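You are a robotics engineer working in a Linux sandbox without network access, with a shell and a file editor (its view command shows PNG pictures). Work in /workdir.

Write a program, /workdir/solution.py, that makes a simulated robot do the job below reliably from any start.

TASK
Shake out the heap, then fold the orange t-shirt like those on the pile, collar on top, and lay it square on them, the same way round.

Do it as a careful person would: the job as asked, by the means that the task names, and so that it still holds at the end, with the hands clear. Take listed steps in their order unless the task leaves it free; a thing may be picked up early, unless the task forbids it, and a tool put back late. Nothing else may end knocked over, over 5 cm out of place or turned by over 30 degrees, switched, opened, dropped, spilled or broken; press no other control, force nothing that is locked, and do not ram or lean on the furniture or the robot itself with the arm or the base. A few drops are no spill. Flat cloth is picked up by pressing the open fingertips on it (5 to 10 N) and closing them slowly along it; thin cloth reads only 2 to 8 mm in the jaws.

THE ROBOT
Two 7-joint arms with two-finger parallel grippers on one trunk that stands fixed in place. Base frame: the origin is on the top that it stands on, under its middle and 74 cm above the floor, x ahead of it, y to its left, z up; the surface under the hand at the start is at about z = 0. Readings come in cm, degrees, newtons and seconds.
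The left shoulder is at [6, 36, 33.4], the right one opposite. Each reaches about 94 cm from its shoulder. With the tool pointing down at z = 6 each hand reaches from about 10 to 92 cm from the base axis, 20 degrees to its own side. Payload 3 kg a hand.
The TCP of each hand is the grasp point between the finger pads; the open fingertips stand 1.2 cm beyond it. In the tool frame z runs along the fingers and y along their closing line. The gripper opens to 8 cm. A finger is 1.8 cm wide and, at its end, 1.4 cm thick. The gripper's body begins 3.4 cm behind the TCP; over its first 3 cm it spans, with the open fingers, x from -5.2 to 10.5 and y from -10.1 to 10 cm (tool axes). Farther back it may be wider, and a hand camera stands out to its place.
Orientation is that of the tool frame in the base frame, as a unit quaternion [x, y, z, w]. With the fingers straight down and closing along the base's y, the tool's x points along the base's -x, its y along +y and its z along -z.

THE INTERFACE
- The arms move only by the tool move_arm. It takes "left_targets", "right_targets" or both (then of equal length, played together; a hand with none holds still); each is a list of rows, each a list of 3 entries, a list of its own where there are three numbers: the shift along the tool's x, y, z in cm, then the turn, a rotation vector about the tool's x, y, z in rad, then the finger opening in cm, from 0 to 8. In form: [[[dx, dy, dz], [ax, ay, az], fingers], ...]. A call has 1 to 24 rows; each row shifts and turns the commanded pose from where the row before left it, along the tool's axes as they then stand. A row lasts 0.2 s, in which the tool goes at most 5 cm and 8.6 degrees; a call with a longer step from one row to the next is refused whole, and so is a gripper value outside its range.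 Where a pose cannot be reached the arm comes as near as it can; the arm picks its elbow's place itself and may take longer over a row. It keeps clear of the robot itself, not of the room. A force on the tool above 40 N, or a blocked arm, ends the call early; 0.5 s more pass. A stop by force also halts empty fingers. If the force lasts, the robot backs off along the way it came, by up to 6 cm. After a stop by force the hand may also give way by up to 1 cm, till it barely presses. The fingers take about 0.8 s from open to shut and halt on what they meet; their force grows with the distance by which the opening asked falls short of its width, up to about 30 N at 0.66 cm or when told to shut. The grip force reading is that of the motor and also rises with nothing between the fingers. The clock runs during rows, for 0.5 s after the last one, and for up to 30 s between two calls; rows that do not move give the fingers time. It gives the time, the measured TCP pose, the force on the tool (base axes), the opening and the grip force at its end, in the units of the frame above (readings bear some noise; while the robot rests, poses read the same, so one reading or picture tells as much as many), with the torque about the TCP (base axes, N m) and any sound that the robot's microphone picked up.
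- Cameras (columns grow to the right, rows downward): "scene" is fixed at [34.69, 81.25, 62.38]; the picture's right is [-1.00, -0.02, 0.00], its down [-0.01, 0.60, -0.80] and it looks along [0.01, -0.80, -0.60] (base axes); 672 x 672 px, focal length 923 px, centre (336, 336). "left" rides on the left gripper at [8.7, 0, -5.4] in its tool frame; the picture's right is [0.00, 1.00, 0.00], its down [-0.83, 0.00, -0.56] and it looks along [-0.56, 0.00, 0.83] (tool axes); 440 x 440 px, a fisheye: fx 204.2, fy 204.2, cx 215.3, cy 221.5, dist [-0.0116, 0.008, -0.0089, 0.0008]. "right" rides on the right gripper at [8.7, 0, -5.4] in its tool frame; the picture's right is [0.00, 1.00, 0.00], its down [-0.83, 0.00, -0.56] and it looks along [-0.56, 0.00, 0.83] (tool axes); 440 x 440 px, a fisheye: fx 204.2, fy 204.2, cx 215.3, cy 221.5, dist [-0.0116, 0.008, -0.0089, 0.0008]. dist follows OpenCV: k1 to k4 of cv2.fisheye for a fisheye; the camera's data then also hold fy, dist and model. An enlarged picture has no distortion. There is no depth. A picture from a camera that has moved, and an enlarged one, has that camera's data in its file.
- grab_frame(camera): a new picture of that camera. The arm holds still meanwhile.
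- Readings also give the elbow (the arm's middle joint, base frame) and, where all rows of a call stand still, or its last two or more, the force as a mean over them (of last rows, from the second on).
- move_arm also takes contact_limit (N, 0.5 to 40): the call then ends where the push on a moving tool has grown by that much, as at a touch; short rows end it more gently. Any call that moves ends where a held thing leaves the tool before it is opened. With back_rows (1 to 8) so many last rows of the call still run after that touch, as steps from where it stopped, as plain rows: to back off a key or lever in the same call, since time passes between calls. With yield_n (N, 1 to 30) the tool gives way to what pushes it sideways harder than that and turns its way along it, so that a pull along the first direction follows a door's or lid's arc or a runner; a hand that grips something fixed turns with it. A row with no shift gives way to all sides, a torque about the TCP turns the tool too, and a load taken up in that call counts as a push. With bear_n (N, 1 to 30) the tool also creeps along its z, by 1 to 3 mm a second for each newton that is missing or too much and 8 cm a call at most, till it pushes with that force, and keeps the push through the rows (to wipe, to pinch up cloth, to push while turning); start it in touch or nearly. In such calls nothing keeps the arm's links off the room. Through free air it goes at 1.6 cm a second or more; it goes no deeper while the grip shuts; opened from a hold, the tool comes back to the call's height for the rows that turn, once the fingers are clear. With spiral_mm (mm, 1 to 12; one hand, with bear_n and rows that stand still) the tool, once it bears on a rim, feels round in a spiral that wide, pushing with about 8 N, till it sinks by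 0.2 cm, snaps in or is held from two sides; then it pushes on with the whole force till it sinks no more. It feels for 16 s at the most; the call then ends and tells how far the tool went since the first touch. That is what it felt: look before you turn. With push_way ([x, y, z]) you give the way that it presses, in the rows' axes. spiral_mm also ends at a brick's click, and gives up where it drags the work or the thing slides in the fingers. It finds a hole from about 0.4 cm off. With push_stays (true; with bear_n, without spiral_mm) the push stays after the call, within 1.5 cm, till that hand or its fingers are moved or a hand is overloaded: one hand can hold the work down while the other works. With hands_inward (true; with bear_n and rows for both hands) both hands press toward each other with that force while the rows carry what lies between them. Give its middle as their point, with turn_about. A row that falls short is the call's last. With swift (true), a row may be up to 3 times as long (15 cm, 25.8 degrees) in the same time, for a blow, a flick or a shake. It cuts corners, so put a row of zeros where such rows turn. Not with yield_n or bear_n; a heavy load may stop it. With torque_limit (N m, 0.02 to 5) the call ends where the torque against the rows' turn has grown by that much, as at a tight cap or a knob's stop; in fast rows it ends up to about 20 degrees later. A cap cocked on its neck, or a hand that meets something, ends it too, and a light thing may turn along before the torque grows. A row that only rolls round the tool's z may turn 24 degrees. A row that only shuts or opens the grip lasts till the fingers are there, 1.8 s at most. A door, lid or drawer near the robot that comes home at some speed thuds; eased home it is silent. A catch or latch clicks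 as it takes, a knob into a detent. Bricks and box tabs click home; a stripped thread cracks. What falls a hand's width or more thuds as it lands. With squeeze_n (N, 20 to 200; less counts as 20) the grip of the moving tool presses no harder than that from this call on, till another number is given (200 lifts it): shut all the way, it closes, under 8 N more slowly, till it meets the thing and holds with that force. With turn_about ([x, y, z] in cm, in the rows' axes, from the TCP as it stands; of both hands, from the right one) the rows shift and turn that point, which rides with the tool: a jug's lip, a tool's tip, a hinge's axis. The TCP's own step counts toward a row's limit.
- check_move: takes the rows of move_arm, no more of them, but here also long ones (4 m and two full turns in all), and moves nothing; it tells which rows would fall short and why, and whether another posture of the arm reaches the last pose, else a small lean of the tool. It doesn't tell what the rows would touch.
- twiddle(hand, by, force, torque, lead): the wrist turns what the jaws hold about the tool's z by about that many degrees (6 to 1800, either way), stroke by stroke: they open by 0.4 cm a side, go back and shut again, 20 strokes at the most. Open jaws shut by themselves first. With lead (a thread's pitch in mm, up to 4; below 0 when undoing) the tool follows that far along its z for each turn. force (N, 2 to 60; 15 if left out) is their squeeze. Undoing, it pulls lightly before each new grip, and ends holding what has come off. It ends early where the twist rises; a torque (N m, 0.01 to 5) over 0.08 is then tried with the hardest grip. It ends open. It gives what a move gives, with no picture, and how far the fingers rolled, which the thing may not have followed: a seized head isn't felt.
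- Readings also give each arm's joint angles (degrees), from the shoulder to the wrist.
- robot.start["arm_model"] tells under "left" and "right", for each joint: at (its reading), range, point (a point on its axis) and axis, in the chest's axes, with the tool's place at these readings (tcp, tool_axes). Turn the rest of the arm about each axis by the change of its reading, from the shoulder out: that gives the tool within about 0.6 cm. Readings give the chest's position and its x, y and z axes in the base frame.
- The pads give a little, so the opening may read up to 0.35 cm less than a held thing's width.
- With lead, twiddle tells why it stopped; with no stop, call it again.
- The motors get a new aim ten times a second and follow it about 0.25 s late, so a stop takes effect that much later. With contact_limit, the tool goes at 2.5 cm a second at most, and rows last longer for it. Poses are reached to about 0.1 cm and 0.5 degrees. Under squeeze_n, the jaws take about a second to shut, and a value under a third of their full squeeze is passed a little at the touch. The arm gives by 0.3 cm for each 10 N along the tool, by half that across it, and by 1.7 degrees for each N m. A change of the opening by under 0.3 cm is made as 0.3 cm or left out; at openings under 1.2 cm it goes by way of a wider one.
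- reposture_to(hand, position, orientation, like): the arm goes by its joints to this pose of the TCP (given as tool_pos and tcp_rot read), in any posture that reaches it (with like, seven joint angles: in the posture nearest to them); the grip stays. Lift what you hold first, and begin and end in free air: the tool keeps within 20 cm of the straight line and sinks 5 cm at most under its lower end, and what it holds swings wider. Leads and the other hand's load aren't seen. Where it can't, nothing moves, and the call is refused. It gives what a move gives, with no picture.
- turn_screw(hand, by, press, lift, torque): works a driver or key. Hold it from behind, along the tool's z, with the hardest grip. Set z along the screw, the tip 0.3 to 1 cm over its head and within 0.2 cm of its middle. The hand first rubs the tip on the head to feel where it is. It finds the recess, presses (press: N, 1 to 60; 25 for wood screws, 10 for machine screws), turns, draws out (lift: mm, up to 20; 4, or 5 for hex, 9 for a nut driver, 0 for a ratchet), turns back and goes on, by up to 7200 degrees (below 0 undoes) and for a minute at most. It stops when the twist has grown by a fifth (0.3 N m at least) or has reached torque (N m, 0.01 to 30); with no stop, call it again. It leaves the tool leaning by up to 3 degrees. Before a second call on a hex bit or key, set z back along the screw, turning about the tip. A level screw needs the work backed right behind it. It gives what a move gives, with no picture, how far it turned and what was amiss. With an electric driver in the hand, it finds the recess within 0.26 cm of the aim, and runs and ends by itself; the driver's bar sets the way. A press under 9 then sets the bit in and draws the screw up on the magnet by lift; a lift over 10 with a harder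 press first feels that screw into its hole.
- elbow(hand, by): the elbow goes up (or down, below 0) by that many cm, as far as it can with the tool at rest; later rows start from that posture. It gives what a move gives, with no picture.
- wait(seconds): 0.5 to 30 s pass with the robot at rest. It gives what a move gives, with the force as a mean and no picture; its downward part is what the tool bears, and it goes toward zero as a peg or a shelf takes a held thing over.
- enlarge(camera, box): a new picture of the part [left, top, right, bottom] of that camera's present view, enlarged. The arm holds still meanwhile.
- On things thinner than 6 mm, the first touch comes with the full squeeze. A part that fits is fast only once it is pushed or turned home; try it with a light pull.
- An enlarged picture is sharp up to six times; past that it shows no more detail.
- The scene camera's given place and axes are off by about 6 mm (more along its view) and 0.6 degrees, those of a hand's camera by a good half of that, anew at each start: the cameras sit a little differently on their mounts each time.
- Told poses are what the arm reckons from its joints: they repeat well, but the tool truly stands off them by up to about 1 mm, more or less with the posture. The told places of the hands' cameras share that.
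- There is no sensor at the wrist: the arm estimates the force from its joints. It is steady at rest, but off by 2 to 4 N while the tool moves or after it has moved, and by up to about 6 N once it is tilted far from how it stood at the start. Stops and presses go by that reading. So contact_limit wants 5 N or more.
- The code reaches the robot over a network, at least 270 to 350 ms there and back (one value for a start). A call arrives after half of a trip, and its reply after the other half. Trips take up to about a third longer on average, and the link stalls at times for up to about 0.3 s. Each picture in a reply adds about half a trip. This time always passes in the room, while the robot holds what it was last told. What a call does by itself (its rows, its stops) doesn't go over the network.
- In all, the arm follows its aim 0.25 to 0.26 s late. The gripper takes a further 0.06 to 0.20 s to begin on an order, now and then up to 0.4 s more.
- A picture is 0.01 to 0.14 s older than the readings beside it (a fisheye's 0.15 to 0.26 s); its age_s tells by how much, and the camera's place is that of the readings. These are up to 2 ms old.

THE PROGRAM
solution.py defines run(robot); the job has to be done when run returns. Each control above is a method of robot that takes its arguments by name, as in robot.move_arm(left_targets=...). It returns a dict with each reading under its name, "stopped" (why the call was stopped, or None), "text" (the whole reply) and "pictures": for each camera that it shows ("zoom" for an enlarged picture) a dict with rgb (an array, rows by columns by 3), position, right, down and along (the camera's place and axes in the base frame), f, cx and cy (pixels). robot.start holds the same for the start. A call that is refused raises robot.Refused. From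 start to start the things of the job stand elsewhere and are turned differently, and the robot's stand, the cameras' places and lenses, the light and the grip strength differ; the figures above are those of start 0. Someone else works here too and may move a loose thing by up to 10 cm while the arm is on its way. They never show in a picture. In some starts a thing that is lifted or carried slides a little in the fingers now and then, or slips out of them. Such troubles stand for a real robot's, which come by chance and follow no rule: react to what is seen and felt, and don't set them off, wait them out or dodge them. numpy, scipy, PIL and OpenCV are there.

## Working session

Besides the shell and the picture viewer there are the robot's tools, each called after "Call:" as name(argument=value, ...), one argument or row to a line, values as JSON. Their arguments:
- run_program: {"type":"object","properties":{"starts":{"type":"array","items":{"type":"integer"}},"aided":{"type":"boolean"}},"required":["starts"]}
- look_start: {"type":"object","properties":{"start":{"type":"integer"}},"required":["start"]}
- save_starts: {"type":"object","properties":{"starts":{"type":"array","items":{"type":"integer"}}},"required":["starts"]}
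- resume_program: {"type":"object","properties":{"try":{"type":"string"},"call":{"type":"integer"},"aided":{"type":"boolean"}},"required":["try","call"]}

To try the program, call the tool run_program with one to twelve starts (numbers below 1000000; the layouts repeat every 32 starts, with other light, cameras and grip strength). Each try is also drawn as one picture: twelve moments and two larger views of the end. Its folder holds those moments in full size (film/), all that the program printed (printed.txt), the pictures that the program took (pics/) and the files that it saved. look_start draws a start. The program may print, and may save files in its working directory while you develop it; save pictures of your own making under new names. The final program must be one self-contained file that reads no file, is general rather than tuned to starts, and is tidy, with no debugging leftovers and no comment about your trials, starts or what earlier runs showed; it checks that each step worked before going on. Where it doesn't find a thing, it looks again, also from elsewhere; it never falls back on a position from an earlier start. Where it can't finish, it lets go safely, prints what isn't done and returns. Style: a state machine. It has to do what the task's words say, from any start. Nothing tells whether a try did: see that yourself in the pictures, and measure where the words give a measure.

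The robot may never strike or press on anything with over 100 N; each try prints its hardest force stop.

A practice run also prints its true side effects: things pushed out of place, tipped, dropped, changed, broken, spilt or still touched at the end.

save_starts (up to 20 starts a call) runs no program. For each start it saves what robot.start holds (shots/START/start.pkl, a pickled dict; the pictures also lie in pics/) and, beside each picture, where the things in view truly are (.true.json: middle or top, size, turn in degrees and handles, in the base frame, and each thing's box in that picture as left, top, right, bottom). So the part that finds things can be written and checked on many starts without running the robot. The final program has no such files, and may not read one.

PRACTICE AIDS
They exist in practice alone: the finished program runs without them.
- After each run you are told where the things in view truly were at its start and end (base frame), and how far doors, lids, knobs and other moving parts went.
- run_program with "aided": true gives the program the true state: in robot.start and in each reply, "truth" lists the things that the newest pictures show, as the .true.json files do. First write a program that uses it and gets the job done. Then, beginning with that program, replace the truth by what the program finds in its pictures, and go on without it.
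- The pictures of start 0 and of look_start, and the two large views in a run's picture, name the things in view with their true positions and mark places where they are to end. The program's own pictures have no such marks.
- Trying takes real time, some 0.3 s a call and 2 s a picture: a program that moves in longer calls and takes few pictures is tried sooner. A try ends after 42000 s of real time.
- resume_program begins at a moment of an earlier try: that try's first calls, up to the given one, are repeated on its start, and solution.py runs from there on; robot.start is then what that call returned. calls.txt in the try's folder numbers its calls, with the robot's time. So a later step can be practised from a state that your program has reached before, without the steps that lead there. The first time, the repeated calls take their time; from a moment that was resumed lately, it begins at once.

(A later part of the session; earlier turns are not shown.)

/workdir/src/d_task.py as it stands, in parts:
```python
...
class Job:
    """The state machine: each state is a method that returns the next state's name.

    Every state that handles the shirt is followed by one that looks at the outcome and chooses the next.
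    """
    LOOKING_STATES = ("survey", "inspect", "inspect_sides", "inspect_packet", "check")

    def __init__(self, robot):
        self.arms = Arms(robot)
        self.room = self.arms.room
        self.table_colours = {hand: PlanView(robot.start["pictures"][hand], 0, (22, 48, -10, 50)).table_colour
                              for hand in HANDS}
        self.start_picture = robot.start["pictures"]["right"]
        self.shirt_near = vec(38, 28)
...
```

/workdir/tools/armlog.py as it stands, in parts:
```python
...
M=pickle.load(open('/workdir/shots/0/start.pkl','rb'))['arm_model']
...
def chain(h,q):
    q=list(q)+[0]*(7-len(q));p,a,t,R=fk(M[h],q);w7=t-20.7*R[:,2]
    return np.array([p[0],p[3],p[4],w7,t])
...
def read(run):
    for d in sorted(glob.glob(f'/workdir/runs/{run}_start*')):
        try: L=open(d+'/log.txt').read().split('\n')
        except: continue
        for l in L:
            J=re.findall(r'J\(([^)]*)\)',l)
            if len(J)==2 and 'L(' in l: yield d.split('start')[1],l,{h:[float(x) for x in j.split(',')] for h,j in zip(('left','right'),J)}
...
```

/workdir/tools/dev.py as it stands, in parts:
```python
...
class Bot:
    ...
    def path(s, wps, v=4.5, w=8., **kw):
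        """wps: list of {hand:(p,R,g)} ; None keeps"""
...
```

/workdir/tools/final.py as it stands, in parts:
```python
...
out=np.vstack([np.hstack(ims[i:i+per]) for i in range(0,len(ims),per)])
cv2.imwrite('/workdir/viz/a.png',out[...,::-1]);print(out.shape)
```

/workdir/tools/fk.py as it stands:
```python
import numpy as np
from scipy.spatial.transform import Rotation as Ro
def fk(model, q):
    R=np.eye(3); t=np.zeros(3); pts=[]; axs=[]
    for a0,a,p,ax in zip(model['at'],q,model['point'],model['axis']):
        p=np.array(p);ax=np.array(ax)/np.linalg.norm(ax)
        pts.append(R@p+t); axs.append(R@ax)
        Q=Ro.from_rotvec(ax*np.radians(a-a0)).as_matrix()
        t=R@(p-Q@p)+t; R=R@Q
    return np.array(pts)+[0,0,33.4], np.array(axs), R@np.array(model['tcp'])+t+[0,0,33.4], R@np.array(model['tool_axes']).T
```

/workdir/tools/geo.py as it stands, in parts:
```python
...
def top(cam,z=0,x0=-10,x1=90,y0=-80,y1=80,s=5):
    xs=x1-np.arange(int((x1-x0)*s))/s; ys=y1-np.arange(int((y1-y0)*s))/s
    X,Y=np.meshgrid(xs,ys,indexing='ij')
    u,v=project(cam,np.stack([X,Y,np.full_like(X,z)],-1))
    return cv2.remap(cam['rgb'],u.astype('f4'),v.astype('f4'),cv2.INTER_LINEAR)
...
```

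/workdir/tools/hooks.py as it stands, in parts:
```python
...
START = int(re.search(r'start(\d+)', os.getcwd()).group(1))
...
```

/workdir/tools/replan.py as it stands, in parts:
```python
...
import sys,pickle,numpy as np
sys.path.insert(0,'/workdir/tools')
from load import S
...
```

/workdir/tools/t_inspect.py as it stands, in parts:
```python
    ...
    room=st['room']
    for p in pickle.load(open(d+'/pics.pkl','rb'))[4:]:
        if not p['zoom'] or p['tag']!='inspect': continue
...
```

Call:
run_program(
  starts=[75,107,139,171,203,235,267,299],
  aided=true,
)

```text
start 75: the program ran to its end; ended at 49 s after 20 calls; force stops 1, the hardest at 49 N; side effects: none; picture: runs/022_start75/film.png
truly, at the start (base frame, cm): orange t-shirt middle [30.1, 30.4, 3.2], its own corners (two of the hem, then the upper outer ends) [[21.6, 32.3, 0.2], [29.1, 31.1, 0.1], [30.3, 19.4, 0.1], [27.7, 39.4, 0.1]], the middle of its top edge [37.1, 24.3, 0.2], 21% lying open
truly, at the end (base frame, cm): orange t-shirt middle [30.1, 30.0, 3.0], its own corners (two of the hem, then the upper outer ends) [[21.6, 32.3, 0.2], [29.1, 31.0, 0.1], [32.4, 19.2, 0.6], [27.7, 39.4, 0.1]], the middle of its top edge [37.1, 24.1, 0.2], 21% lying open; folded teal t-shirt middle [28.6, -42.2, 3.1], turned -117.0 degrees; folded white t-shirt middle [28.5, -41.3, 1.0], turned -120.0 degrees; flowerpot middle [28.0, -64.5, 4.5], turned 180.0 degrees; yellow peg middle [15.5, -60.5, 0.8], turned -10.0 degrees
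0 left ok gap 0.42 z 1.67 F [-2.9, 1.3, 10.7] lean [ 10.2 -20.1] J [ -3.  20.  31. 155. -43.  35.   4.]
    up ok
0 left ok gap 0.56 z 1.79 F [-0.3, 0.0, 2.1] lean [  9.8 -19.8] J [ -4.  20.  32. 155. -44.  35.   4.]
    up ok
0 left ok gap 0.45 z 1.78 F [-0.1, -1.9, 2.0] lean [  9.6 -20. ] J [ -4.  21.  32. 155. -44.  35.   4.]
    up ok
0 left stopped in row 12 (left hand): the force on the tool passed its limit at 49 N  gap 0.45 z 1.71 F [-0.8, -1.9, 5.5] lean [  9.8 -19.9] J [ -4.  21.  32. 155. -44.  35.   4.]
    up ok
survey@0 inspect@4 hang@7 t 48.9 real 722

start 107: the program ran to its end; ended at 41 s after 20 calls; force stops 0; side effects: none; picture: runs/022_start107/film.png
truly, at the start (base frame, cm): orange t-shirt middle [30.1, 30.4, 3.2], its own corners (two of the hem, then the upper outer ends) [[21.6, 32.3, 0.2], [29.1, 31.2, 0.1], [30.3, 19.4, 0.1], [27.7, 39.4, 0.1]], the middle of its top edge [37.1, 24.3, 0.2], 21% lying open
truly, at the end (base frame, cm): orange t-shirt middle [30.0, 30.2, 3.0], its own corners (two of the hem, then the upper outer ends) [[21.6, 32.3, 0.2], [29.1, 31.1, 0.1], [30.8, 19.6, 0.8], [27.7, 39.4, 0.1]], the middle of its top edge [37.1, 24.2, 0.2], 20% lying open; folded teal t-shirt middle [28.7, -42.2, 3.1], turned -117.0 degrees; folded white t-shirt middle [28.5, -41.3, 1.0], turned -120.0 degrees; flowerpot middle [28.0, -64.5, 4.5], turned -180.0 degrees; yellow peg middle [15.5, -60.5, 0.8], turned -10.0 degrees
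1 left ok gap 0.36 z 1.74 F [0.6, -1.8, 7.8] lean [  9.8 -19.9] J [ 10.  17.  20. 157. -36.  31.   0.]
    up ok
1 left ok gap 0.44 z 1.71 F [-0.1, -1.2, 8.9] lean [  9.9 -20.1] J [ 10.  18.  20. 157. -37.  31.   0.]
    up ok
1 left ok gap 0.48 z 1.71 F [0.8, -1.2, 7.0] lean [  9.8 -19.9] J [  9.  18.  21. 157. -37.  31.   0.]
    up ok
1 left ok gap 0.48 z 1.71 F [2.1, 2.3, 8.0] lean [ 10.3 -20. ] J [  9.  18.  22. 157. -37.  32.   0.]
    up ok
survey@0 inspect@4 hang@7 t 40.5 real 556

start 139: the program ran to its end; ended at 3 s after 2 calls; force stops 2, the hardest at 52 N; side effects: none; picture: runs/022_start139/film.png
truly, at the start (base frame, cm): orange t-shirt middle [30.1, 30.4, 3.2], its own corners (two of the hem, then the upper outer ends) [[21.6, 32.3, 0.2], [29.1, 31.2, 0.1], [30.3, 19.4, 0.1], [27.7, 39.4, 0.1]], the middle of its top edge [37.1, 24.3, 0.2], 21% lying open
truly, at the end (base frame, cm): orange t-shirt middle [30.1, 30.4, 3.2], its own corners (two of the hem, then the upper outer ends) [[21.6, 32.3, 0.2], [29.1, 31.2, 0.1], [30.3, 19.4, 0.1], [27.7, 39.4, 0.1]], the middle of its top edge [37.1, 24.3, 0.2], 21% lying open
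survey: stopped in row 4 (left hand): the force on the tool passed its limit at 40 N (the readings are from after the stop); the commanded pose is now the measured one
survey: stopped in row 3 (left hand): the force on the tool passed its limit at 52 N (the readings are from after the stop); the commanded pose is now the measured one
survey@0 recover@1 survey@1 recover@2 t 2.9 real 8

start 171: the program ran to its end; ended at 43 s after 20 calls; force stops 2, the hardest at 51 N; side effects: none; picture: runs/022_start171/film.png
truly, at the start (base frame, cm): orange t-shirt middle [30.1, 30.4, 3.2], its own corners (two of the hem, then the upper outer ends) [[21.6, 32.3, 0.2], [29.1, 31.1, 0.1], [30.3, 19.4, 0.1], [27.7, 39.4, 0.1]], the middle of its top edge [37.1, 24.3, 0.2], 21% lying open
truly, at the end (base frame, cm): orange t-shirt middle [30.1, 30.0, 3.0], its own corners (two of the hem, then the upper outer ends) [[21.6, 32.3, 0.2], [29.1, 31.0, 0.1], [31.3, 18.6, 0.2], [27.7, 39.4, 0.1]], the middle of its top edge [37.1, 24.1, 0.2], 21% lying open; folded teal t-shirt middle [28.6, -42.2, 3.1], turned -117.0 degrees; folded white t-shirt middle [28.5, -41.3, 1.0], turned -120.0 degrees; flowerpot middle [28.0, -64.5, 4.5], turned 180.0 degrees; yellow peg middle [15.5, -60.5, 0.8], turned -10.0 degrees
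3 left ok gap 0.45 z 1.8 F [2.2, -0.8, 1.7] lean [ 10.1 -19.7] J [ 17.  17.  15. 156. -32.  30.  -3.]
    up ok
3 left ok gap 0.51 z 1.69 F [1.4, 0.6, 3.4] lean [ 10.1 -19.8] J [ 16.  17.  15. 156. -33.  31.  -3.]
    up stopped in row 1 (left hand): the force on the tool passed its limit at 51 N 
3 left stopped in row 12 (left hand): the force on the tool passed its limit at 51 N  gap 0.51 z 1.73 F [0.4, -0.1, 1.5] lean [  9.2 -19.8] J [ 16.  17.  15. 156. -34.  30.  -1.]
    up ok
3 left ok gap 0.45 z 1.72 F [0.4, -1.2, 0.7] lean [  9.9 -20.1] J [ 16.  17.  16. 156. -33.  31.  -2.]
    up ok
survey@0 inspect@4 hang@7 t 43.2 real 641

start 203: the program ran to its end; ended at 52 s after 24 calls; force stops 0; side effects: none; picture: runs/022_start203/film.png
truly, at the start (base frame, cm): orange t-shirt middle [30.1, 30.4, 3.2], its own corners (two of the hem, then the upper outer ends) [[21.6, 32.3, 0.2], [29.1, 31.2, 0.1], [30.3, 19.4, 0.1], [27.7, 39.4, 0.1]], the middle of its top edge [37.1, 24.3, 0.2], 21% lying open
truly, at the end (base frame, cm): orange t-shirt middle [30.1, 29.9, 3.0], its own corners (two of the hem, then the upper outer ends) [[21.6, 32.3, 0.2], [29.1, 30.9, 0.1], [31.0, 18.7, 0.9], [27.7, 39.4, 0.1]], the middle of its top edge [37.1, 24.2, 0.2], 21% lying open; folded teal t-shirt middle [28.7, -42.2, 3.1], turned -117.0 degrees; folded white t-shirt middle [28.5, -41.3, 1.0], turned -120.0 degrees; flowerpot middle [28.0, -64.5, 4.5], turned -180.0 degrees; yellow peg middle [15.5, -60.5, 0.8], turned -10.0 degrees
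4 left ok z1.78 F4.1 ok gap 0.33 z 1.68 F [0.4, 0.8, 4.1] lean [  9.9 -19.9] J [  9.  19.  23. 155. -37.  32.   2.]
    up ok
4 left ok z1.73 F2.6 ok gap 0.44 z 1.69 F [-1.0, 0.4, 5.0] lean [ 10.2 -20.3] J [  8.  19.  23. 155. -36.  33.   1.]
    up ok
4 left ok z1.69 F2.9 ok gap 0.46 z 1.64 F [0.6, -1.1, 8.3] lean [  9.9 -19.9] J [  8.  19.  24. 155. -37.  33.   2.]
    up ok
4 left ok z1.77 F4.0 ok gap 0.46 z 1.71 F [-0.8, 0.6, 5.3] lean [ 10.2 -19.9] J [  7.  19.  24. 155. -37.  33.   2.]
    up ok
survey@0 inspect@4 hang@7 t 52.3 real 690

start 235: the program ran to its end; ended at 51 s after 20 calls; force stops 0; side effects: none; picture: runs/022_start235/film.png
truly, at the start (base frame, cm): orange t-shirt middle [30.1, 30.4, 3.2], its own corners (two of the hem, then the upper outer ends) [[21.6, 32.3, 0.2], [29.1, 31.1, 0.1], [30.3, 19.4, 0.1], [27.7, 39.4, 0.1]], the middle of its top edge [37.1, 24.3, 0.2], 21% lying open
truly, at the end (base frame, cm): orange t-shirt middle [30.0, 30.0, 3.0], its own corners (two of the hem, then the upper outer ends) [[21.6, 32.3, 0.2], [29.1, 31.0, 0.1], [30.9, 18.6, 0.9], [27.7, 39.4, 0.1]], the middle of its top edge [37.1, 24.1, 0.2], 21% lying open; folded teal t-shirt middle [28.6, -42.2, 3.1], turned -117.0 degrees; folded white t-shirt middle [28.5, -41.3, 1.0], turned -120.0 degrees; flowerpot middle [28.0, -64.5, 4.5], turned 180.0 degrees; yellow peg middle [15.5, -60.5, 0.8], turned -10.0 degrees
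5 left ok gap 0.48 z 1.76 F [-0.4, 1.7, 5.9] lean [  9.6 -19.9] J [ 37.  16.  -3. 158. -22.  27.  -9.]
    up ok
5 left ok gap 0.44 z 1.73 F [-0.2, 1.6, 3.9] lean [ 10.  -19.9] J [ 36.  16.  -2. 157. -22.  28. -10.]
    up ok
5 left ok gap 0.49 z 1.7 F [-0.1, 1.6, 7.3] lean [  9.7 -20.2] J [ 36.  16.  -2. 157. -23.  28.  -9.]
    up ok
5 left ok gap 0.51 z 1.67 F [-0.1, 3.1, 11.1] lean [ 10.5 -20.3] J [ 35.  16.  -1. 157. -22.  29.  -9.]
    up ok
survey@0 inspect@4 hang@7 t 51.2 real 726

start 267: the program ran to its end; ended at 3 s after 2 calls; force stops 2, the hardest at 61 N; side effects: none; picture: runs/022_start267/film.png
truly, at the start (base frame, cm): orange t-shirt middle [30.1, 30.4, 3.2], its own corners (two of the hem, then the upper outer ends) [[21.6, 32.3, 0.2], [29.1, 31.1, 0.1], [30.3, 19.4, 0.1], [27.7, 39.4, 0.1]], the middle of its top edge [37.1, 24.3, 0.2], 21% lying open
truly, at the end (base frame, cm): orange t-shirt middle [30.1, 30.4, 3.2], its own corners (two of the hem, then the upper outer ends) [[21.6, 32.3, 0.2], [29.1, 31.1, 0.1], [30.3, 19.4, 0.1], [27.7, 39.4, 0.1]], the middle of its top edge [37.1, 24.3, 0.2], 21% lying open
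survey: stopped in row 3 (left hand): the force on the tool passed its limit at 61 N (the readings are from after the stop); the commanded pose is now the measured one
survey: stopped in row 3 (left hand): the force on the tool passed its limit at 52 N (the readings are from after the stop); the commanded pose is now the measured one
survey@0 recover@1 survey@1 recover@2 t 2.7 real 6

start 299: the program ran to its end; ended at 24 s after 15 calls; force stops 2, the hardest at 67 N; side effects: none; picture: runs/022_start299/film.png
truly, at the start (base frame, cm): orange t-shirt middle [30.1, 30.4, 3.2], its own corners (two of the hem, then the upper outer ends) [[21.6, 32.3, 0.2], [29.1, 31.1, 0.1], [30.3, 19.4, 0.1], [27.7, 39.4, 0.1]], the middle of its top edge [37.1, 24.3, 0.2], 21% lying open
truly, at the end (base frame, cm): orange t-shirt middle [30.1, 30.4, 3.2], its own corners (two of the hem, then the upper outer ends) [[21.6, 32.3, 0.2], [29.1, 31.1, 0.1], [30.3, 19.4, 0.1], [27.7, 39.4, 0.1]], the middle of its top edge [37.1, 24.3, 0.2], 21% lying open; folded white t-shirt middle [28.5, -41.3, 1.0], turned -120.0 degrees; folded teal t-shirt middle [28.6, -42.2, 3.1], turned -117.0 degrees
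hang: stopped in row 3 (right hand): the force on the tool passed its limit at 67 N (the readings are from after the stop); the commanded pose is now the measured one
hang: stopped in row 3 (right hand): the force on the tool passed its limit at 40 N (the readings are from after the stop); the commanded pose is now the measured one
survey@0 inspect@4 recover@9 inspect@10 recover@15 t 23.8 real 70
```

```bash
cd /workdir; for s in 139 267 299 75 235; do echo == $s; head -12 runs/022_start$s/log.txt | cut -c1-260; python3 - <<E
import pickle,numpy as np
d=pickle.load(open('runs/022_start$s/state0.pkl','rb'))['start']
print({k:d[k] for k in d if 'tool_pos' in k or 'joint' in k or 'elbow' in k or 'chest p' in k})
E
done
```

```text
== 139
1 survey move_arm t=1.4 n=16 L(36.3,56.0,28.7) g8.0 Fz0.1 J(-37,-31,5,156,-4,53) R(41.0,-0.5,36.9) g8.0 Fz-2.1 J(40,-10,5,124,2,66) stopped in row 4 (left hand): the force on the tool passed its limit at 40 N (the readings are from after the stop); the command
2 survey move_arm t=2.9 n=15 L(36.3,56.0,28.4) g8.0 Fz-3.3 J(-37,-32,7,159,-6,49) R(41.0,-0.9,36.9) g8.0 Fz0.1 J(39,-9,4,122,4,70) stopped in row 3 (left hand): the force on the tool passed its limit at 52 N (the readings are from after the stop); the commande
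{'left_tool_pos': [36.31, 56.51, 28.6], 'left_joint angles': [-35.5, -29.2, 1.5, 154.9, 0.9, 54.2, -34.8], 'left_elbow': [-0.62, 31.1, 64.99], 'right_tool_pos': [41.06, 0.06, 36.85], 'right_joint angles': [40.1, -9.2, 5.4, 123.6, 0.9, 65.6, 45.1], 'right_elbow': [7.78, -33.4, 65.91], 'chest position': [0.01, -0.0, 33.41]}
== 267
1 survey move_arm t=1.3 n=10 L(36.7,56.0,29.6) g7.99 Fz-0.1 J(-33,-30,0,154,0,56) R(40.3,6.6,36.7) g7.99 Fz1.6 J(45,-1,6,115,1,67) stopped in row 3 (left hand): the force on the tool passed its limit at 61 N (the readings are from after the stop); the commande
2 survey move_arm t=2.7 n=10 L(36.7,56.0,29.4) g7.99 Fz-1.4 J(-33,-30,-0,154,0,56) R(40.3,5.8,36.8) g7.99 Fz1.7 J(44,-1,6,114,4,70) stopped in row 3 (left hand): the force on the tool passed its limit at 52 N (the readings are from after the stop); the command
{'left_tool_pos': [36.82, 56.19, 29.53], 'left_joint angles': [-33.3, -29.5, 0.0, 153.7, 0.0, 55.9, -33.3], 'left_elbow': [-0.99, 31.4, 65.0], 'right_tool_pos': [40.44, 7.09, 36.73], 'right_joint angles': [46.0, -0.7, 5.4, 114.1, 0.1, 66.6, 51.4], 'right_elbow': [10.89, -29.8, 65.11], 'chest position': [-0.02, -0.0, 33.4]}
== 299
1 survey move_arm t=3.5 n=10 L(36.0,20.1,38.0) g7.99 Fz1.4 J(-5,-37,25,142,17,83) R(36.0,-29.9,38.0) g7.99 Fz1.3 J(28,-41,-14,146,-6,84)  
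5 inspect move_arm t=7.8 n=4 L(34.1,29.6,38.0) g7.99 Fz1.7 J(-7,-45,15,148,11,86) R(36.0,-20.0,38.0) g7.99 Fz-0.2 J(34,-34,-7,142,1,80)  
8 inspect move_arm t=11.4 n=7 L(36.0,20.0,38.1) g7.99 Fz0.3 J(-4,-37,25,141,18,84) R(30.0,-12.0,13.1) g3.49 Fz1.0 J(34,-6,14,159,-14,38)  
9 inspect move_arm t=13.2 n=3 L(35.9,20.0,38.1) g7.99 Fz0.4 J(-4,-37,25,141,18,84) R(30.0,-12.0,2.1) g3.46 Fz4.1 J(35,17,9,154,-23,25) stopped in row 3 (right hand): the force on the tool passed its limit at 67 N (the readings are from after the stop); the com
10 recover move_arm t=16.2 n=9 L(35.9,20.0,38.1) g7.99 Fz0.6 J(-4,-37,25,141,18,84) R(30.0,-14.0,12.1) g3.15 Fz0.2 J(28,-4,16,158,-4,44)  
11 inspect move_arm t=18.5 n=7 L(33.9,30.0,38.0) g7.99 Fz2.1 J(-7,-45,14,149,11,86) R(36.0,-19.9,38.0) g7.97 Fz0.8 J(23,-34,2,142,6,80)  
14 inspect move_arm t=22.1 n=7 L(36.1,20.0,38.0) g7.99 Fz1.3 J(-4,-37,25,141,17,83) R(29.9,-12.1,12.9) g3.47 Fz-0.1 J(23,-6,26,159,-11,39)  
15 inspect move_arm t=23.8 n=3 L(36.1,20.0,38.0) g7.99 Fz1.7 J(-4,-37,25,142,17,83) R(30.1,-11.9,2.1) g3.46 Fz0.2 J(22,19,19,153,-32,27) stopped in row 3 (right hand): the force on the tool passed its limit at 40 N (the readings are from after the stop); the c
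{'left_tool_pos': [41.85, 52.53, 35.76], 'left_joint angles': [-21.8, -28.1, -2.7, 143.0, -1.4, 65.2, -23.5], 'left_elbow': [-1.19, 33.51, 65.21], 'right_tool_pos': [40.48, 6.38, 27.51], 'right_joint angles': [45.8, 3.4, 5.1, 123.2, -0.3, 53.4, 51.0], 'right_elbow': [12.5, -28.31, 64.51], 'chest position': [-0.01, 0.01, 33.4]}
== 75
1 survey move_arm t=2.8 n=10 L(35.9,19.9,38.0) g8.01 Fz-0.5 J(-14,-40,32,141,22,86) R(35.9,-29.9,38.0) g8.01 Fz-0.6 J(27,-41,-14,146,-6,83)  
5 inspect move_arm t=6.7 n=4 L(34.6,29.9,38.0) g8.01 Fz0.2 J(-18,-46,22,147,15,87) R(36.0,-20.1,38.0) g8.01 Fz-0.1 J(33,-34,-6,142,1,80)  
8 hang move_arm t=12.4 n=13 L(32.0,20.2,13.1) g3.01 Fz-0.2 J(-5,-12,41,162,2,43) R(36.1,-46.9,38.0) g8.01 Fz-0.9 J(18,-43,-29,144,-20,86)  
9 hang move_arm t=13.9 n=3 L(32.1,20.3,2.3) g3.01 Fz0.5 J(-4,19,32,155,-42,35) R(36.1,-46.9,38.0) g8.01 Fz0.0 J(18,-43,-29,144,-20,86)  
10 hang move_arm t=17.7 n=12 L(32.0,20.4,1.7) g0.42 Fz10.7 J(-3,20,31,155,-43,35) R(36.0,-46.9,38.0) g8.01 Fz-0.3 J(18,-43,-29,144,-20,86)  
11 hang move_arm t=20.2 n=5 L(32.0,20.4,6.6) g3.01 Fz-0.3 J(-9,8,40,158,-27,38) R(36.0,-46.9,38.0) g8.01 Fz-1.0 J(18,-43,-29,144,-20,86)  
12 hang move_arm t=21.4 n=2 L(32.1,20.3,2.4) g3.01 Fz2.1 J(-4,19,33,155,-42,36) R(36.0,-46.9,38.0) g8.01 Fz-1.2 J(18,-43,-29,144,-20,86)  
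13 hang move_arm t=30.2 n=12 L(32.1,20.3,1.8) g0.56 Fz2.1 J(-4,20,32,155,-44,35) R(36.0,-46.9,38.0) g8.01 Fz-1.0 J(18,-43,-29,144,-20,86)  
14 hang move_arm t=32.4 n=5 L(32.0,20.4,6.6) g2.94 Fz-1.4 J(-9,8,41,159,-27,38) R(36.0,-46.9,38.0) g8.01 Fz-1.2 J(18,-43,-29,144,-20,86)  
15 hang move_arm t=33.6 n=2 L(32.1,20.4,2.3) g2.94 Fz0.5 J(-5,19,33,155,-43,36) R(36.0,-46.9,38.0) g8.01 Fz-1.2 J(18,-43,-29,144,-20,86)  
16 hang move_arm t=38.0 n=12 L(32.1,20.3,1.8) g0.45 Fz2.0 J(-4,21,32,155,-44,35) R(36.0,-46.9,38.0) g8.01 Fz-1.2 J(18,-43,-29,144,-20,86)  
17 hang move_arm t=40.7 n=5 L(32.1,20.3,6.7) g2.97 Fz-0.2 J(-10,8,41,158,-28,38) R(36.0,-46.9,38.0) g8.01 Fz-0.9 J(18,-43,-29,144,-20,86)  
{'left_tool_pos': [36.91, 56.14, 30.93], 'left_joint angles': [-34.6, -30.5, 1.4, 152.3, 0.9, 58.2, -33.8], 'left_elbow': [-1.2, 30.81, 64.79], 'right_tool_pos': [40.82, 4.51, 27.08], 'right_joint angles': [44.2, 1.7, 5.1, 126.0, -0.2, 52.3, 49.5], 'right_elbow': [12.01, -29.1, 64.69], 'chest position': [0.01, -0.01, 33.41]}
== 235
1 survey move_arm t=3.4 n=13 L(36.0,20.0,38.0) g8.0 Fz-0.3 J(23,-32,4,141,2,82) R(35.9,-30.0,37.9) g8.0 Fz-0.9 J(28,-41,-15,146,-6,84)  
5 inspect move_arm t=7.6 n=4 L(34.1,29.7,38.0) g8.0 Fz-1.7 J(19,-42,-4,148,-4,86) R(36.1,-20.1,38.0) g8.0 Fz-0.4 J(34,-34,-8,142,1,80)  
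8 hang move_arm t=13.5 n=13 L(31.3,20.1,13.0) g3.0 Fz0.6 J(36,-10,-2,163,-10,44) R(36.2,-46.9,38.1) g8.0 Fz-1.0 J(19,-43,-30,143,-20,87)  
9 hang move_arm t=14.9 n=3 L(31.4,20.1,2.2) g3.0 Fz0.6 J(37,15,-3,158,-21,28) R(36.1,-46.9,38.1) g8.0 Fz-0.9 J(19,-43,-30,143,-20,87)  
10 hang move_arm t=23.6 n=12 L(31.4,20.0,1.8) g0.48 Fz5.9 J(37,16,-3,158,-22,27) R(36.1,-46.9,38.1) g8.0 Fz-0.9 J(19,-43,-30,143,-20,87)  
11 hang move_arm t=25.8 n=5 L(31.4,20.0,6.6) g2.98 Fz-0.4 J(36,6,-1,160,-18,36) R(36.2,-46.9,38.1) g8.0 Fz-0.7 J(19,-43,-30,143,-20,87)  
12 hang move_arm t=27.1 n=2 L(31.3,20.1,2.3) g2.98 Fz2.2 J(36,15,-2,158,-22,29) R(36.1,-46.9,38.1) g8.0 Fz-0.6 J(19,-43,-30,143,-20,87)  
13 hang move_arm t=31.8 n=12 L(31.4,20.0,1.7) g0.44 Fz3.9 J(36,16,-2,157,-22,28) R(36.1,-46.9,38.1) g8.0 Fz-0.6 J(19,-43,-30,143,-20,87)  
14 hang move_arm t=34.0 n=5 L(31.4,20.0,6.5) g3.04 Fz1.1 J(35,6,-0,160,-18,36) R(36.2,-46.9,38.1) g8.0 Fz-0.6 J(19,-43,-30,143,-20,87)  
15 hang move_arm t=35.3 n=2 L(31.3,20.1,2.3) g3.04 Fz2.2 J(36,15,-1,158,-22,29) R(36.1,-46.9,38.1) g8.0 Fz-1.1 J(19,-43,-30,143,-20,87)  
16 hang move_arm t=41.0 n=12 L(31.3,20.0,1.7) g0.49 Fz7.3 J(36,16,-2,157,-23,28) R(36.1,-46.9,38.1) g8.0 Fz-1.1 J(19,-43,-30,143,-20,87)  
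17 hang move_arm t=43.4 n=5 L(31.3,20.0,6.5) g2.99 Fz0.3 J(35,6,1,160,-18,36) R(36.1,-46.9,38.1) g8.0 Fz-1.4 J(19,-43,-30,143,-20,87)  
{'left_tool_pos': [33.1, 48.44, 28.2], 'left_joint angles': [4.0, -49.4, -29.4, 164.3, -24.5, 63.4, -4.5], 'left_elbow': [-13.0, 41.41, 59.41], 'right_tool_pos': [40.89, 3.68, 35.38], 'right_joint angles': [43.9, -4.2, 4.7, 120.3, 0.4, 63.9, 48.4], 'right_elbow': [9.69, -31.5, 65.49], 'chest position': [0.01, -0.01, 33.4]}
```

View /workdir/runs/022_start267/film.png

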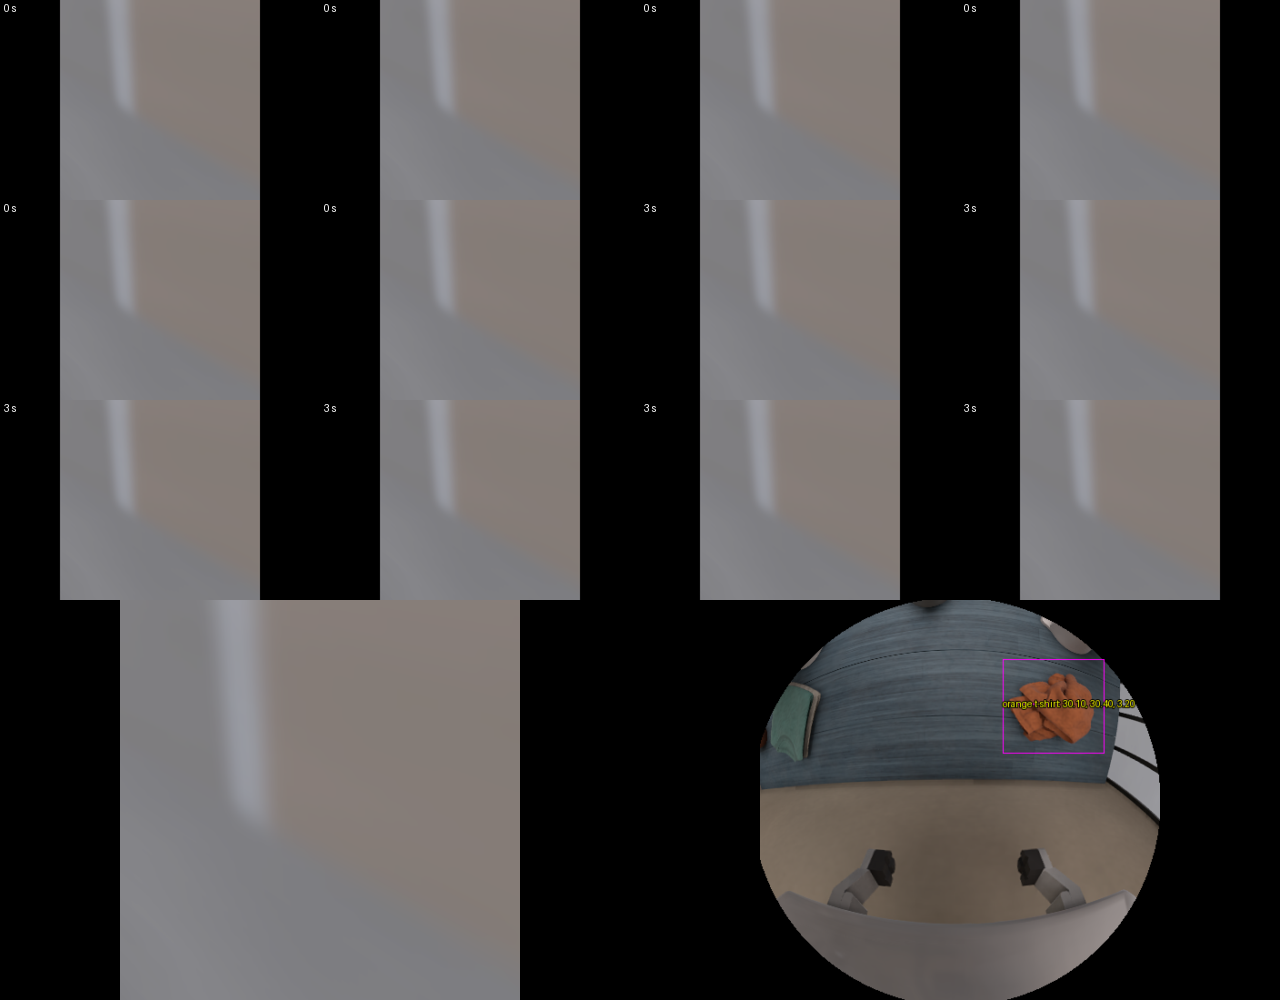

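```bash
cd /workdir
python3 - <<'E'
import sys,glob,pickle,numpy as np,cv2
sys.path.insert(0,'/workdir/tools')
from geo import *
ims=[]
for st in (32,35,38,39,46,48,54):
    d=f'runs/021_start{st}';P=[p for p in pickle.load(open(d+'/pics.pkl','rb')) if p['zoom']]
    k=[i for i,p in enumerate(P) if p['tag']=='inspect_sides'][0]
    pre=[p for p in P[:k] if p['tag']=='inspect']
    for p in (pre[-2],P[k]):
        im=top(p,.6,10,72,-30,36,5.5);cv2.putText(im,f"{st}@{p['call']}",(3,im.shape[0]-6),0,0.5,(255,255,255),1);ims.append(im)
ims+=[0*ims[0]]*2
cv2.imwrite('viz/a.png',np.vstack([np.hstack(ims[i:i+4]) for i in range(0,16,4)])[...,::-1])
E
```

```text
(no output)
```

View /workdir/viz/a.png

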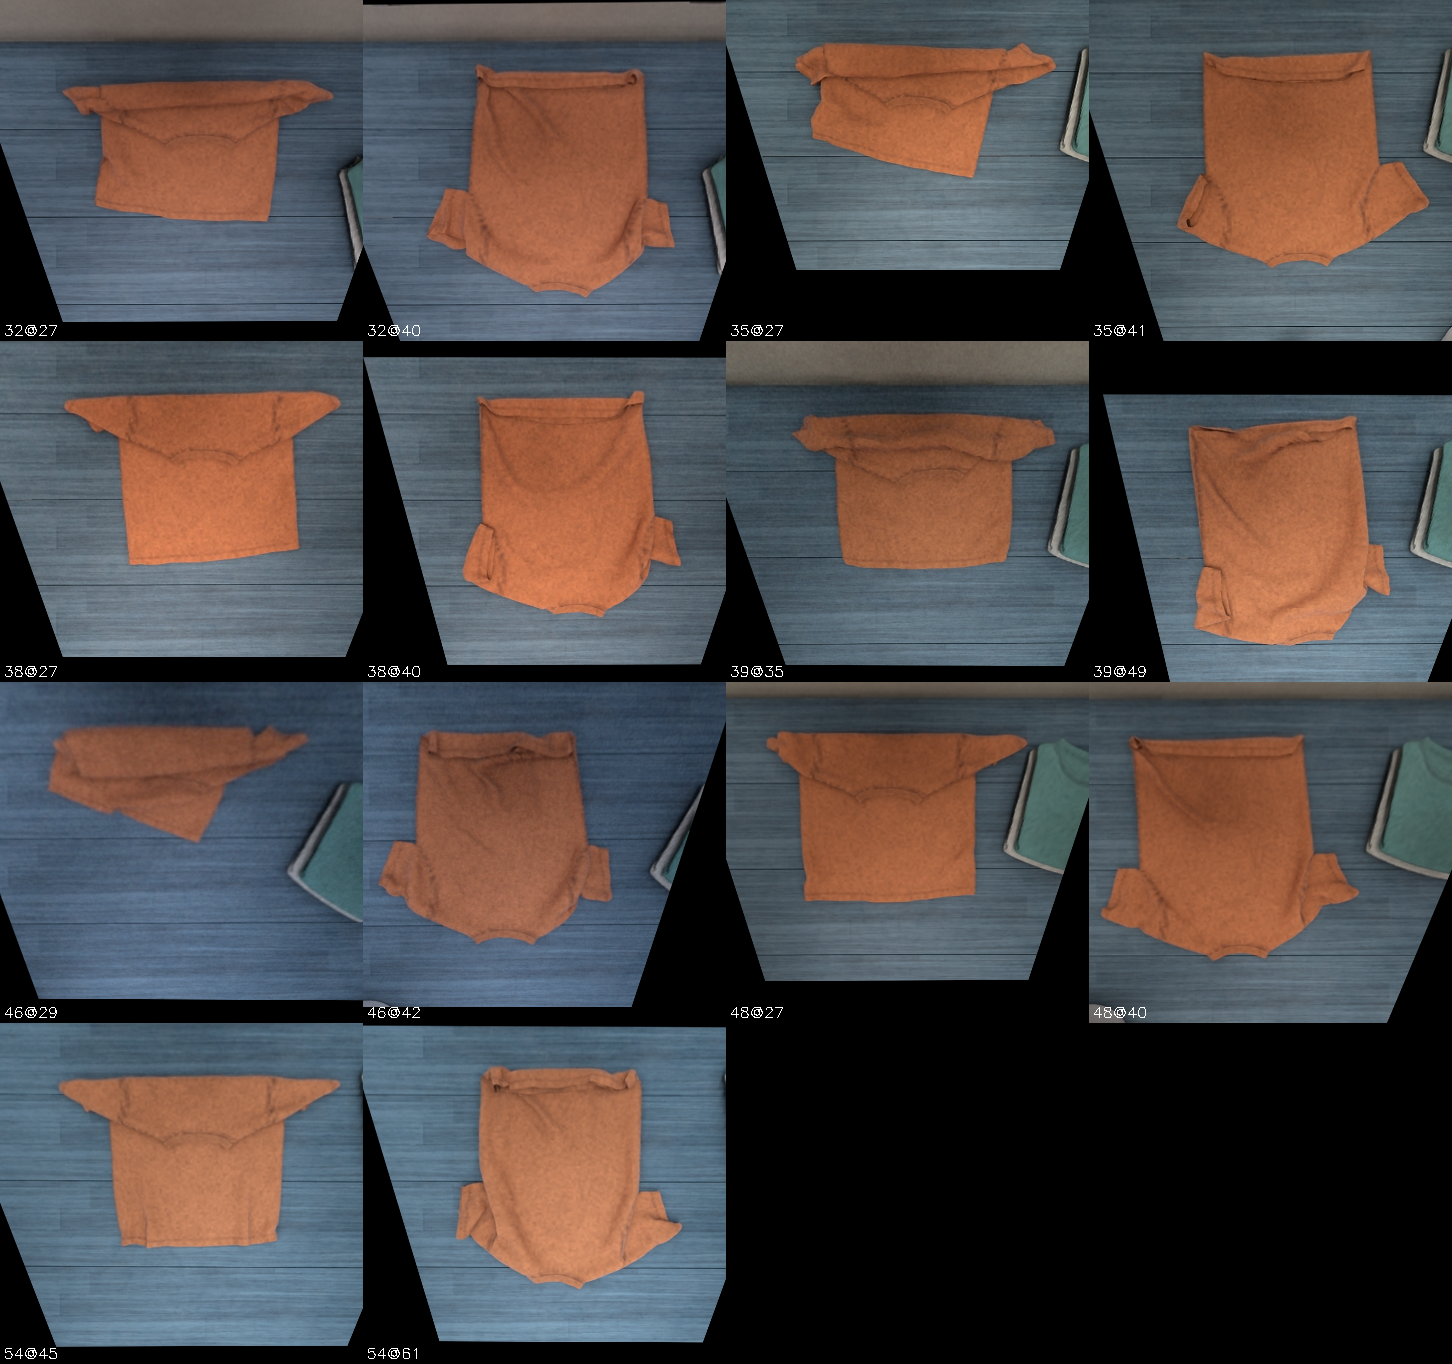

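```bash
cd /workdir; for s in 54 32 48 35 38 46; do echo == $s; grep turn_over runs/021_start$s/log.txt | tail -6 | cut -c1-150 | sed 's/J([^)]*)//g; s/turn_over move_arm//'; grep -A2 "== inspect_sides" runs/021_start$s/notes.txt | sed -n 2p; done; python3 - <<'E'
import pickle,json
P=pickle.load(open('/workdir/runs/021_start54/pics.pkl','rb'))
for p in P:
    if p['call'] in (61,101,115,124):
        print(p['call'],[t for t in p['truth'] if t['name'].startswith('orange')])
print([t for t in P[-1]['truth'] if 'teal' in t['name']])
E
```

```text
== 54
49  t=142.5 n=12 L(33.0,10.9,1.6) g0.34 Fz19.7  R(33.6,-10.9,1.6) g0.34 Fz1.4   
50  t=147.5 n=14 L(32.1,11.2,54.0) g0.34 Fz-0.9  R(32.0,-11.2,54.0) g0.34 Fz-0.4   
51  t=150.0 n=8 L(32.0,11.2,54.0) g0.34 Fz-1.6  R(32.0,-11.2,54.0) g0.34 Fz-1.6   
52  t=152.5 n=8 L(20.1,11.3,45.0) g0.34 Fz-1.4  R(20.1,-11.2,44.9) g0.34 Fz0.0   
53  t=157.1 n=18 L(60.4,11.2,2.6) g0.34 Fz0.9  R(60.4,-11.3,2.4) g0.34 Fz-0.3   
54  t=169.5 n=9 L(60.6,13.2,12.6) g3.05 Fz-0.6  R(60.5,-13.2,12.7) g3.02 Fz-0.9   
   spread Spread(top=([24.6, -0.2]), down=([ 1., -0.]), length=39.07, misfit=1.53)
== 32
30  t=74.6 n=12 L(35.5,15.2,1.6) g0.42 Fz4.6  R(33.4,-9.4,1.6) g0.45 Fz8.8   
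31  t=79.0 n=13 L(32.2,13.1,53.7) g0.42 Fz0.8  R(31.9,-11.8,53.6) g0.42 Fz-0.3   
32  t=82.1 n=8 L(32.0,13.4,54.0) g0.42 Fz1.2  R(32.1,-11.9,54.0) g0.42 Fz-0.1   
33  t=84.7 n=9 L(16.0,13.4,44.9) g0.42 Fz-0.3  R(16.0,-12.0,45.1) g0.42 Fz-0.3   
34  t=89.2 n=18 L(56.6,13.3,2.7) g0.42 Fz0.1  R(56.5,-11.9,2.5) g0.42 Fz0.1   
35  t=92.0 n=9 L(56.4,15.4,12.7) g3.01 Fz0.4  R(56.5,-13.9,12.6) g3.01 Fz0.2   
   spread Spread(top=([18.8,  0.2]), down=([1., 0.]), length=40.02, misfit=0.55)
== 48
30  t=81.5 n=12 L(34.5,19.2,1.7) g0.22 Fz6.1  R(35.8,-6.8,1.5) g0.33 Fz7.3   
31  t=85.3 n=13 L(31.9,25.7,53.8) g0.22 Fz0.7  R(32.2,-0.3,53.6) g0.33 Fz-1.0   
32  t=87.7 n=8 L(32.0,25.9,54.0) g0.22 Fz-0.7  R(32.1,-0.8,54.0) g0.33 Fz0.3   
33  t=90.3 n=8 L(20.0,25.9,45.0) g0.22 Fz1.2  R(20.0,-0.8,44.9) g0.33 Fz1.8   
34  t=95.0 n=18 L(60.5,26.1,2.6) g0.22 Fz1.4  R(60.4,-0.7,2.6) g0.33 Fz0.0   
35  t=107.5 n=9 L(60.4,27.9,12.5) g3.04 Fz2.8  R(60.5,-2.8,12.6) g3.04 Fz-0.7   
   spread Spread(top=([22. ,  8.9]), down=([1. , 0.1]), length=39.71, misfit=0.37)
== 35
30  t=81.9 n=12 L(48.7,17.5,1.6) g0.29 Fz9.5  R(42.5,-7.0,1.5) g0.29 Fz8.4   
31  t=86.3 n=14 L(32.0,13.0,53.7) g0.26 Fz1.2  R(32.2,-12.8,53.8) g0.29 Fz-0.1   
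32  t=88.7 n=8 L(32.0,13.0,54.0) g0.26 Fz-1.0  R(32.0,-12.9,54.0) g0.29 Fz-0.7   
33  t=91.9 n=8 L(20.0,12.9,45.0) g0.26 Fz0.0  R(19.9,-13.1,45.0) g0.29 Fz-0.2   
34  t=96.4 n=18 L(60.5,13.1,2.5) g0.26 Fz-1.0  R(60.7,-12.9,2.7) g0.29 Fz1.3   
35  t=99.2 n=9 L(60.5,15.0,12.7) g2.96 Fz-0.1  R(60.5,-15.0,12.6) g2.99 Fz-0.6   
   spread Spread(top=([23.9, -1.9]), down=([1. , 0.1]), length=37.97, misfit=0.21)
== 38
29  t=83.9 n=3 L(32.5,11.2,2.3) g3.51 Fz0.8  R(35.4,-17.1,2.2) g3.48 Fz-0.4   
30  t=87.1 n=12 L(33.8,10.1,1.5) g0.3 Fz7.0  R(36.2,-15.6,1.7) g0.41 Fz10.3   
31  t=91.3 n=13 L(31.9,13.3,54.0) g0.3 Fz-1.8  R(31.9,-13.4,54.0) g0.41 Fz0.3   
32  t=93.7 n=8 L(20.2,13.4,44.9) g0.3 Fz-0.4  R(20.1,-13.3,45.0) g0.41 Fz-0.4   
33  t=98.2 n=18 L(60.4,13.3,2.6) g0.3 Fz-0.7  R(60.5,-13.4,2.6) g0.44 Fz-0.5   
34  t=101.2 n=9 L(60.5,15.4,12.7) g3.0 Fz-0.7  R(60.4,-15.3,12.6) g3.03 Fz0.5   
   spread Spread(top=([22.2, -2.3]), down=([1. , 0.1]), length=39.50, misfit=0.85)
== 46
31  t=80.1 n=3 L(53.3,25.4,2.4) g3.5 Fz0.8  R(44.9,0.9,2.3) g3.5 Fz-1.0   
32  t=83.4 n=12 L(52.9,23.9,1.6) g0.35 Fz4.1  R(45.6,2.4,1.5) g0.55 Fz9.4   
33  t=88.1 n=15 L(32.0,22.6,53.7) g0.35 Fz0.8  R(32.0,-0.7,53.7) g0.25 Fz-2.6   
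34  t=90.6 n=8 L(19.9,22.6,45.0) g0.35 Fz0.5  R(20.0,-0.9,45.0) g0.28 Fz-0.8   
35  t=95.9 n=18 L(60.5,22.7,2.6) g0.35 Fz1.1  R(60.4,-0.7,2.5) g0.25 Fz1.8   
36  t=98.8 n=9 L(60.5,24.6,12.7) g2.95 Fz1.3  R(60.5,-2.8,12.6) g2.95 Fz-1.9   
   spread Spread(top=([24.8, 10.4]), down=([1., 0.]), length=38.01, misfit=1.04)
61 [{'name': 'orange t-shirt', 'centre': [44.4, 0.6, 0.7], 'corners': [[34.1, -20.8, 1.8], [62.1, -13.4, 1.0], [62.7, 13.9, 1.0], [32.8, 18.6, 2.1]], 'top_z': 3.2, 'own_corners': [[58.8, 12.1, 0.9], [59.4, -11.8, 1.5], [34.6, -20.3, 1.5], [32.5, 17.7, 1.6]], 'lies_open': 0.78, 'neck': [24.6, 1.4, 0.3]}]
101 [{'name': 'orange t-shirt', 'centre': [44.7, 0.8, 1.0], 'corners': [[26.3, -7.1, 1.3], [64.1, -5.8, 1.8], [62.6, 8.1, 0.4], [27.6, 8.1, 1.8]], 'top_z': 4.2, 'own_corners': [[58.9, 4.6, 1.0], [60.3, -1.8, 1.3], [34.5, 5.3, 1.8], [35.4, -1.1, 1.4]], 'lies_open': 0.44, 'neck': [25.0, 1.1, 0.2]}]
115 [{'name': 'orange t-shirt', 'centre': [37.2, 0.7, 1.8], 'corners': [[27.7, -8.1, 1.3], [44.7, -7.3, 1.1], [44.1, 9.0, 1.7], [25.8, 5.8, 0.2]], 'top_z': 6.6, 'own_corners': [[34.3, 3.3, 3.9], [34.2, -0.1, 3.6], [35.7, 4.8, 1.0], [36.5, -1.7, 1.2]], 'lies_open': 0.23, 'neck': [26.1, 0.1, 0.2]}]
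124 [{'name': 'orange t-shirt', 'centre': [54.0, -39.6, 6.0], 'corners': [[47.8, -49.0, 5.8], [65.0, -46.0, 6.5], [62.9, -30.9, 7.4], [45.3, -33.1, 6.8]], 'top_z': 9.0, 'own_corners': [[62.7, -34.1, 5.1], [65.3, -41.9, 4.9], [54.6, -35.8, 6.9], [56.1, -42.0, 6.1]], 'lies_open': 0.23, 'neck': [63.8, -36.3, 6.1]}]
[{'name': 'folded teal t-shirt', 'centre': [55.2, -39.3, 3.1], 'size': [18.9, 22.9, 2.1], 'yaw': -83.0, 'tilt': 0, 'foot_top_z': [2.1, 4.2]}]
```

```bash
cd /workdir; cat > /tmp/t3.py <<'E'
import sys;sys.path.insert(0,'/workdir/tools')
from armlog import *
out=[]
for st,l,J in read('021'):
    P={h:fk(M[h],J[h]+[0]) for h in J};c={h:chain(h,J[h]) for h in J}
    w={h:P[h][0][4] for h in J};ax={h:P[h][1][5] for h in J}
    d=[np.linalg.norm(w['left']+a*ax['left']-w['right']-b*ax['right']) for a,b in((0,0),(-8,8),(8,8),(-8,-8))]
    mid={h:c[h][4]+(c[h][3]-c[h][4])*7/20.7 for h in J}
    out.append((round(np.linalg.norm(mid['left']-mid['right']),1),np.round(d,1),round(np.linalg.norm(c['left'][3]-c['right'][3]),1),st,l.split()[0],l.split()[1],'BLOCK' if 'blocked' in l else ''))
for o in sorted(out,key=lambda o:o[0])[:30]: print(*o)
E
python3 /tmp/t3.py; ls runs/021_start32/film runs/016*/ runs/016*/pics | head -60; cat tools/x_scene.py | head -30
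```

```text
12.0 [23.8 11.  23.3 25.8] 18.3 38 77 fold_hem 
13.1 [24.6 11.7 26.1 26.7] 14.4 38 89 stack 
13.2 [24.  10.  25.  25.4] 15.8 54 117 stack 
13.4 [25.4 12.7 26.4 27.8] 14.8 38 90 stack 
13.6 [21.6 11.1 20.7 23.2] 18.2 32 94 fold_hem 
13.6 [23.3 10.6 22.7 26.5] 14.7 32 105 stack 
13.6 [24.5 10.5 25.6 25.8] 16.1 54 118 stack 
13.7 [23.6 11.1 22.8 27. ] 15.1 32 106 stack 
13.8 [23.2 10.1 22.5 25.3] 17.3 39 98 fold_hem 
13.9 [23.8 10.1 23.4 25.4] 18.6 39 99 fold_hem BLOCK
14.1 [26.9 14.  26.4 29.8] 18.9 54 105 fold_hem 
14.2 [24.1 10.2 23.8 25.8] 18.8 39 100 recover 
14.3 [26.  11.5 26.2 27.3] 20.2 38 75 fold_hem 
14.4 [24.6 14.5 21.8 29.9] 16.8 32 107 stack 
14.8 [24.8 10.2 25.1 26. ] 18.3 32 76 fold_hem BLOCK
14.8 [25.8 11.9 27.1 26.8] 17.2 38 92 recover 
14.9 [25.3 10.6 25.5 26.3] 19.7 39 106 fold_hem 
15.0 [25.1 10.5 25.6 26.2] 18.5 32 104 stack 
15.0 [26.8 19.  22.2 33.8] 19.2 32 108 stack 
15.0 [24.2 11.6 23.1 27.2] 17.2 32 109 recover 
15.1 [24.5 10.3 24.1 26.1] 18.7 39 97 fold_hem 
15.1 [25.2 10.5 26.2 25.7] 18.8 54 116 stack 
15.2 [25.1 10.4 25.1 26.3] 20.1 39 108 fold_hem BLOCK
15.3 [26.5 12.5 26.5 27.8] 21.4 38 76 fold_hem 
15.3 [25.9 11.8 26.8 27.1] 17.7 38 88 stack 
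15.4 [26.8 13.5 27.3 27.3] 24.5 38 78 fold_hem 
15.4 [28.3 15.8 27.6 30.4] 22.3 54 106 fold_hem 
15.6 [25.6 14.3 25.3 26.6] 22.8 32 95 fold_hem 
15.7 [25.9 17.8 21.6 31.8] 20.0 54 120 stack 
15.8 [28.6 14.9 28.7 30.5] 20.6 54 104 fold_hem 
runs/016_start22/:
calls.txt
film
film.png
log.txt
notes.txt
pics
printed.txt
solution.py

runs/016_start22/pics:
000_left.json
000_left.png
000_right.json
000_right.png
000_scene.json
000_scene.png

runs/021_start32/film:
00_0s.png
01_19s.png
02_43s.png
03_60s.png
04_79s.png
05_97s.png
06_116s.png
07_141s.png
08_170s.png
09_204s.png
10_242s.png
11_287s.png
def setup(job, spy):
    for name in ('carry', 'take'):
        def wrap(inner):
            def f(*a, **k):
                try: return inner(*a, **k)
                finally: spy.grab_frame(camera='left')
            return f
        setattr(job, name, wrap(getattr(job, name)))
    inner_check = job.check
    def check():
        out = inner_check()
        p = job.room.pile
        job.arms.picture('left', np.array([at(c, z) for c in p.corners() for z in (0, 9)]))
        pickle.dump(spy.pics, open('pics.pkl', 'wb'))
        return out
    job.check = check
```

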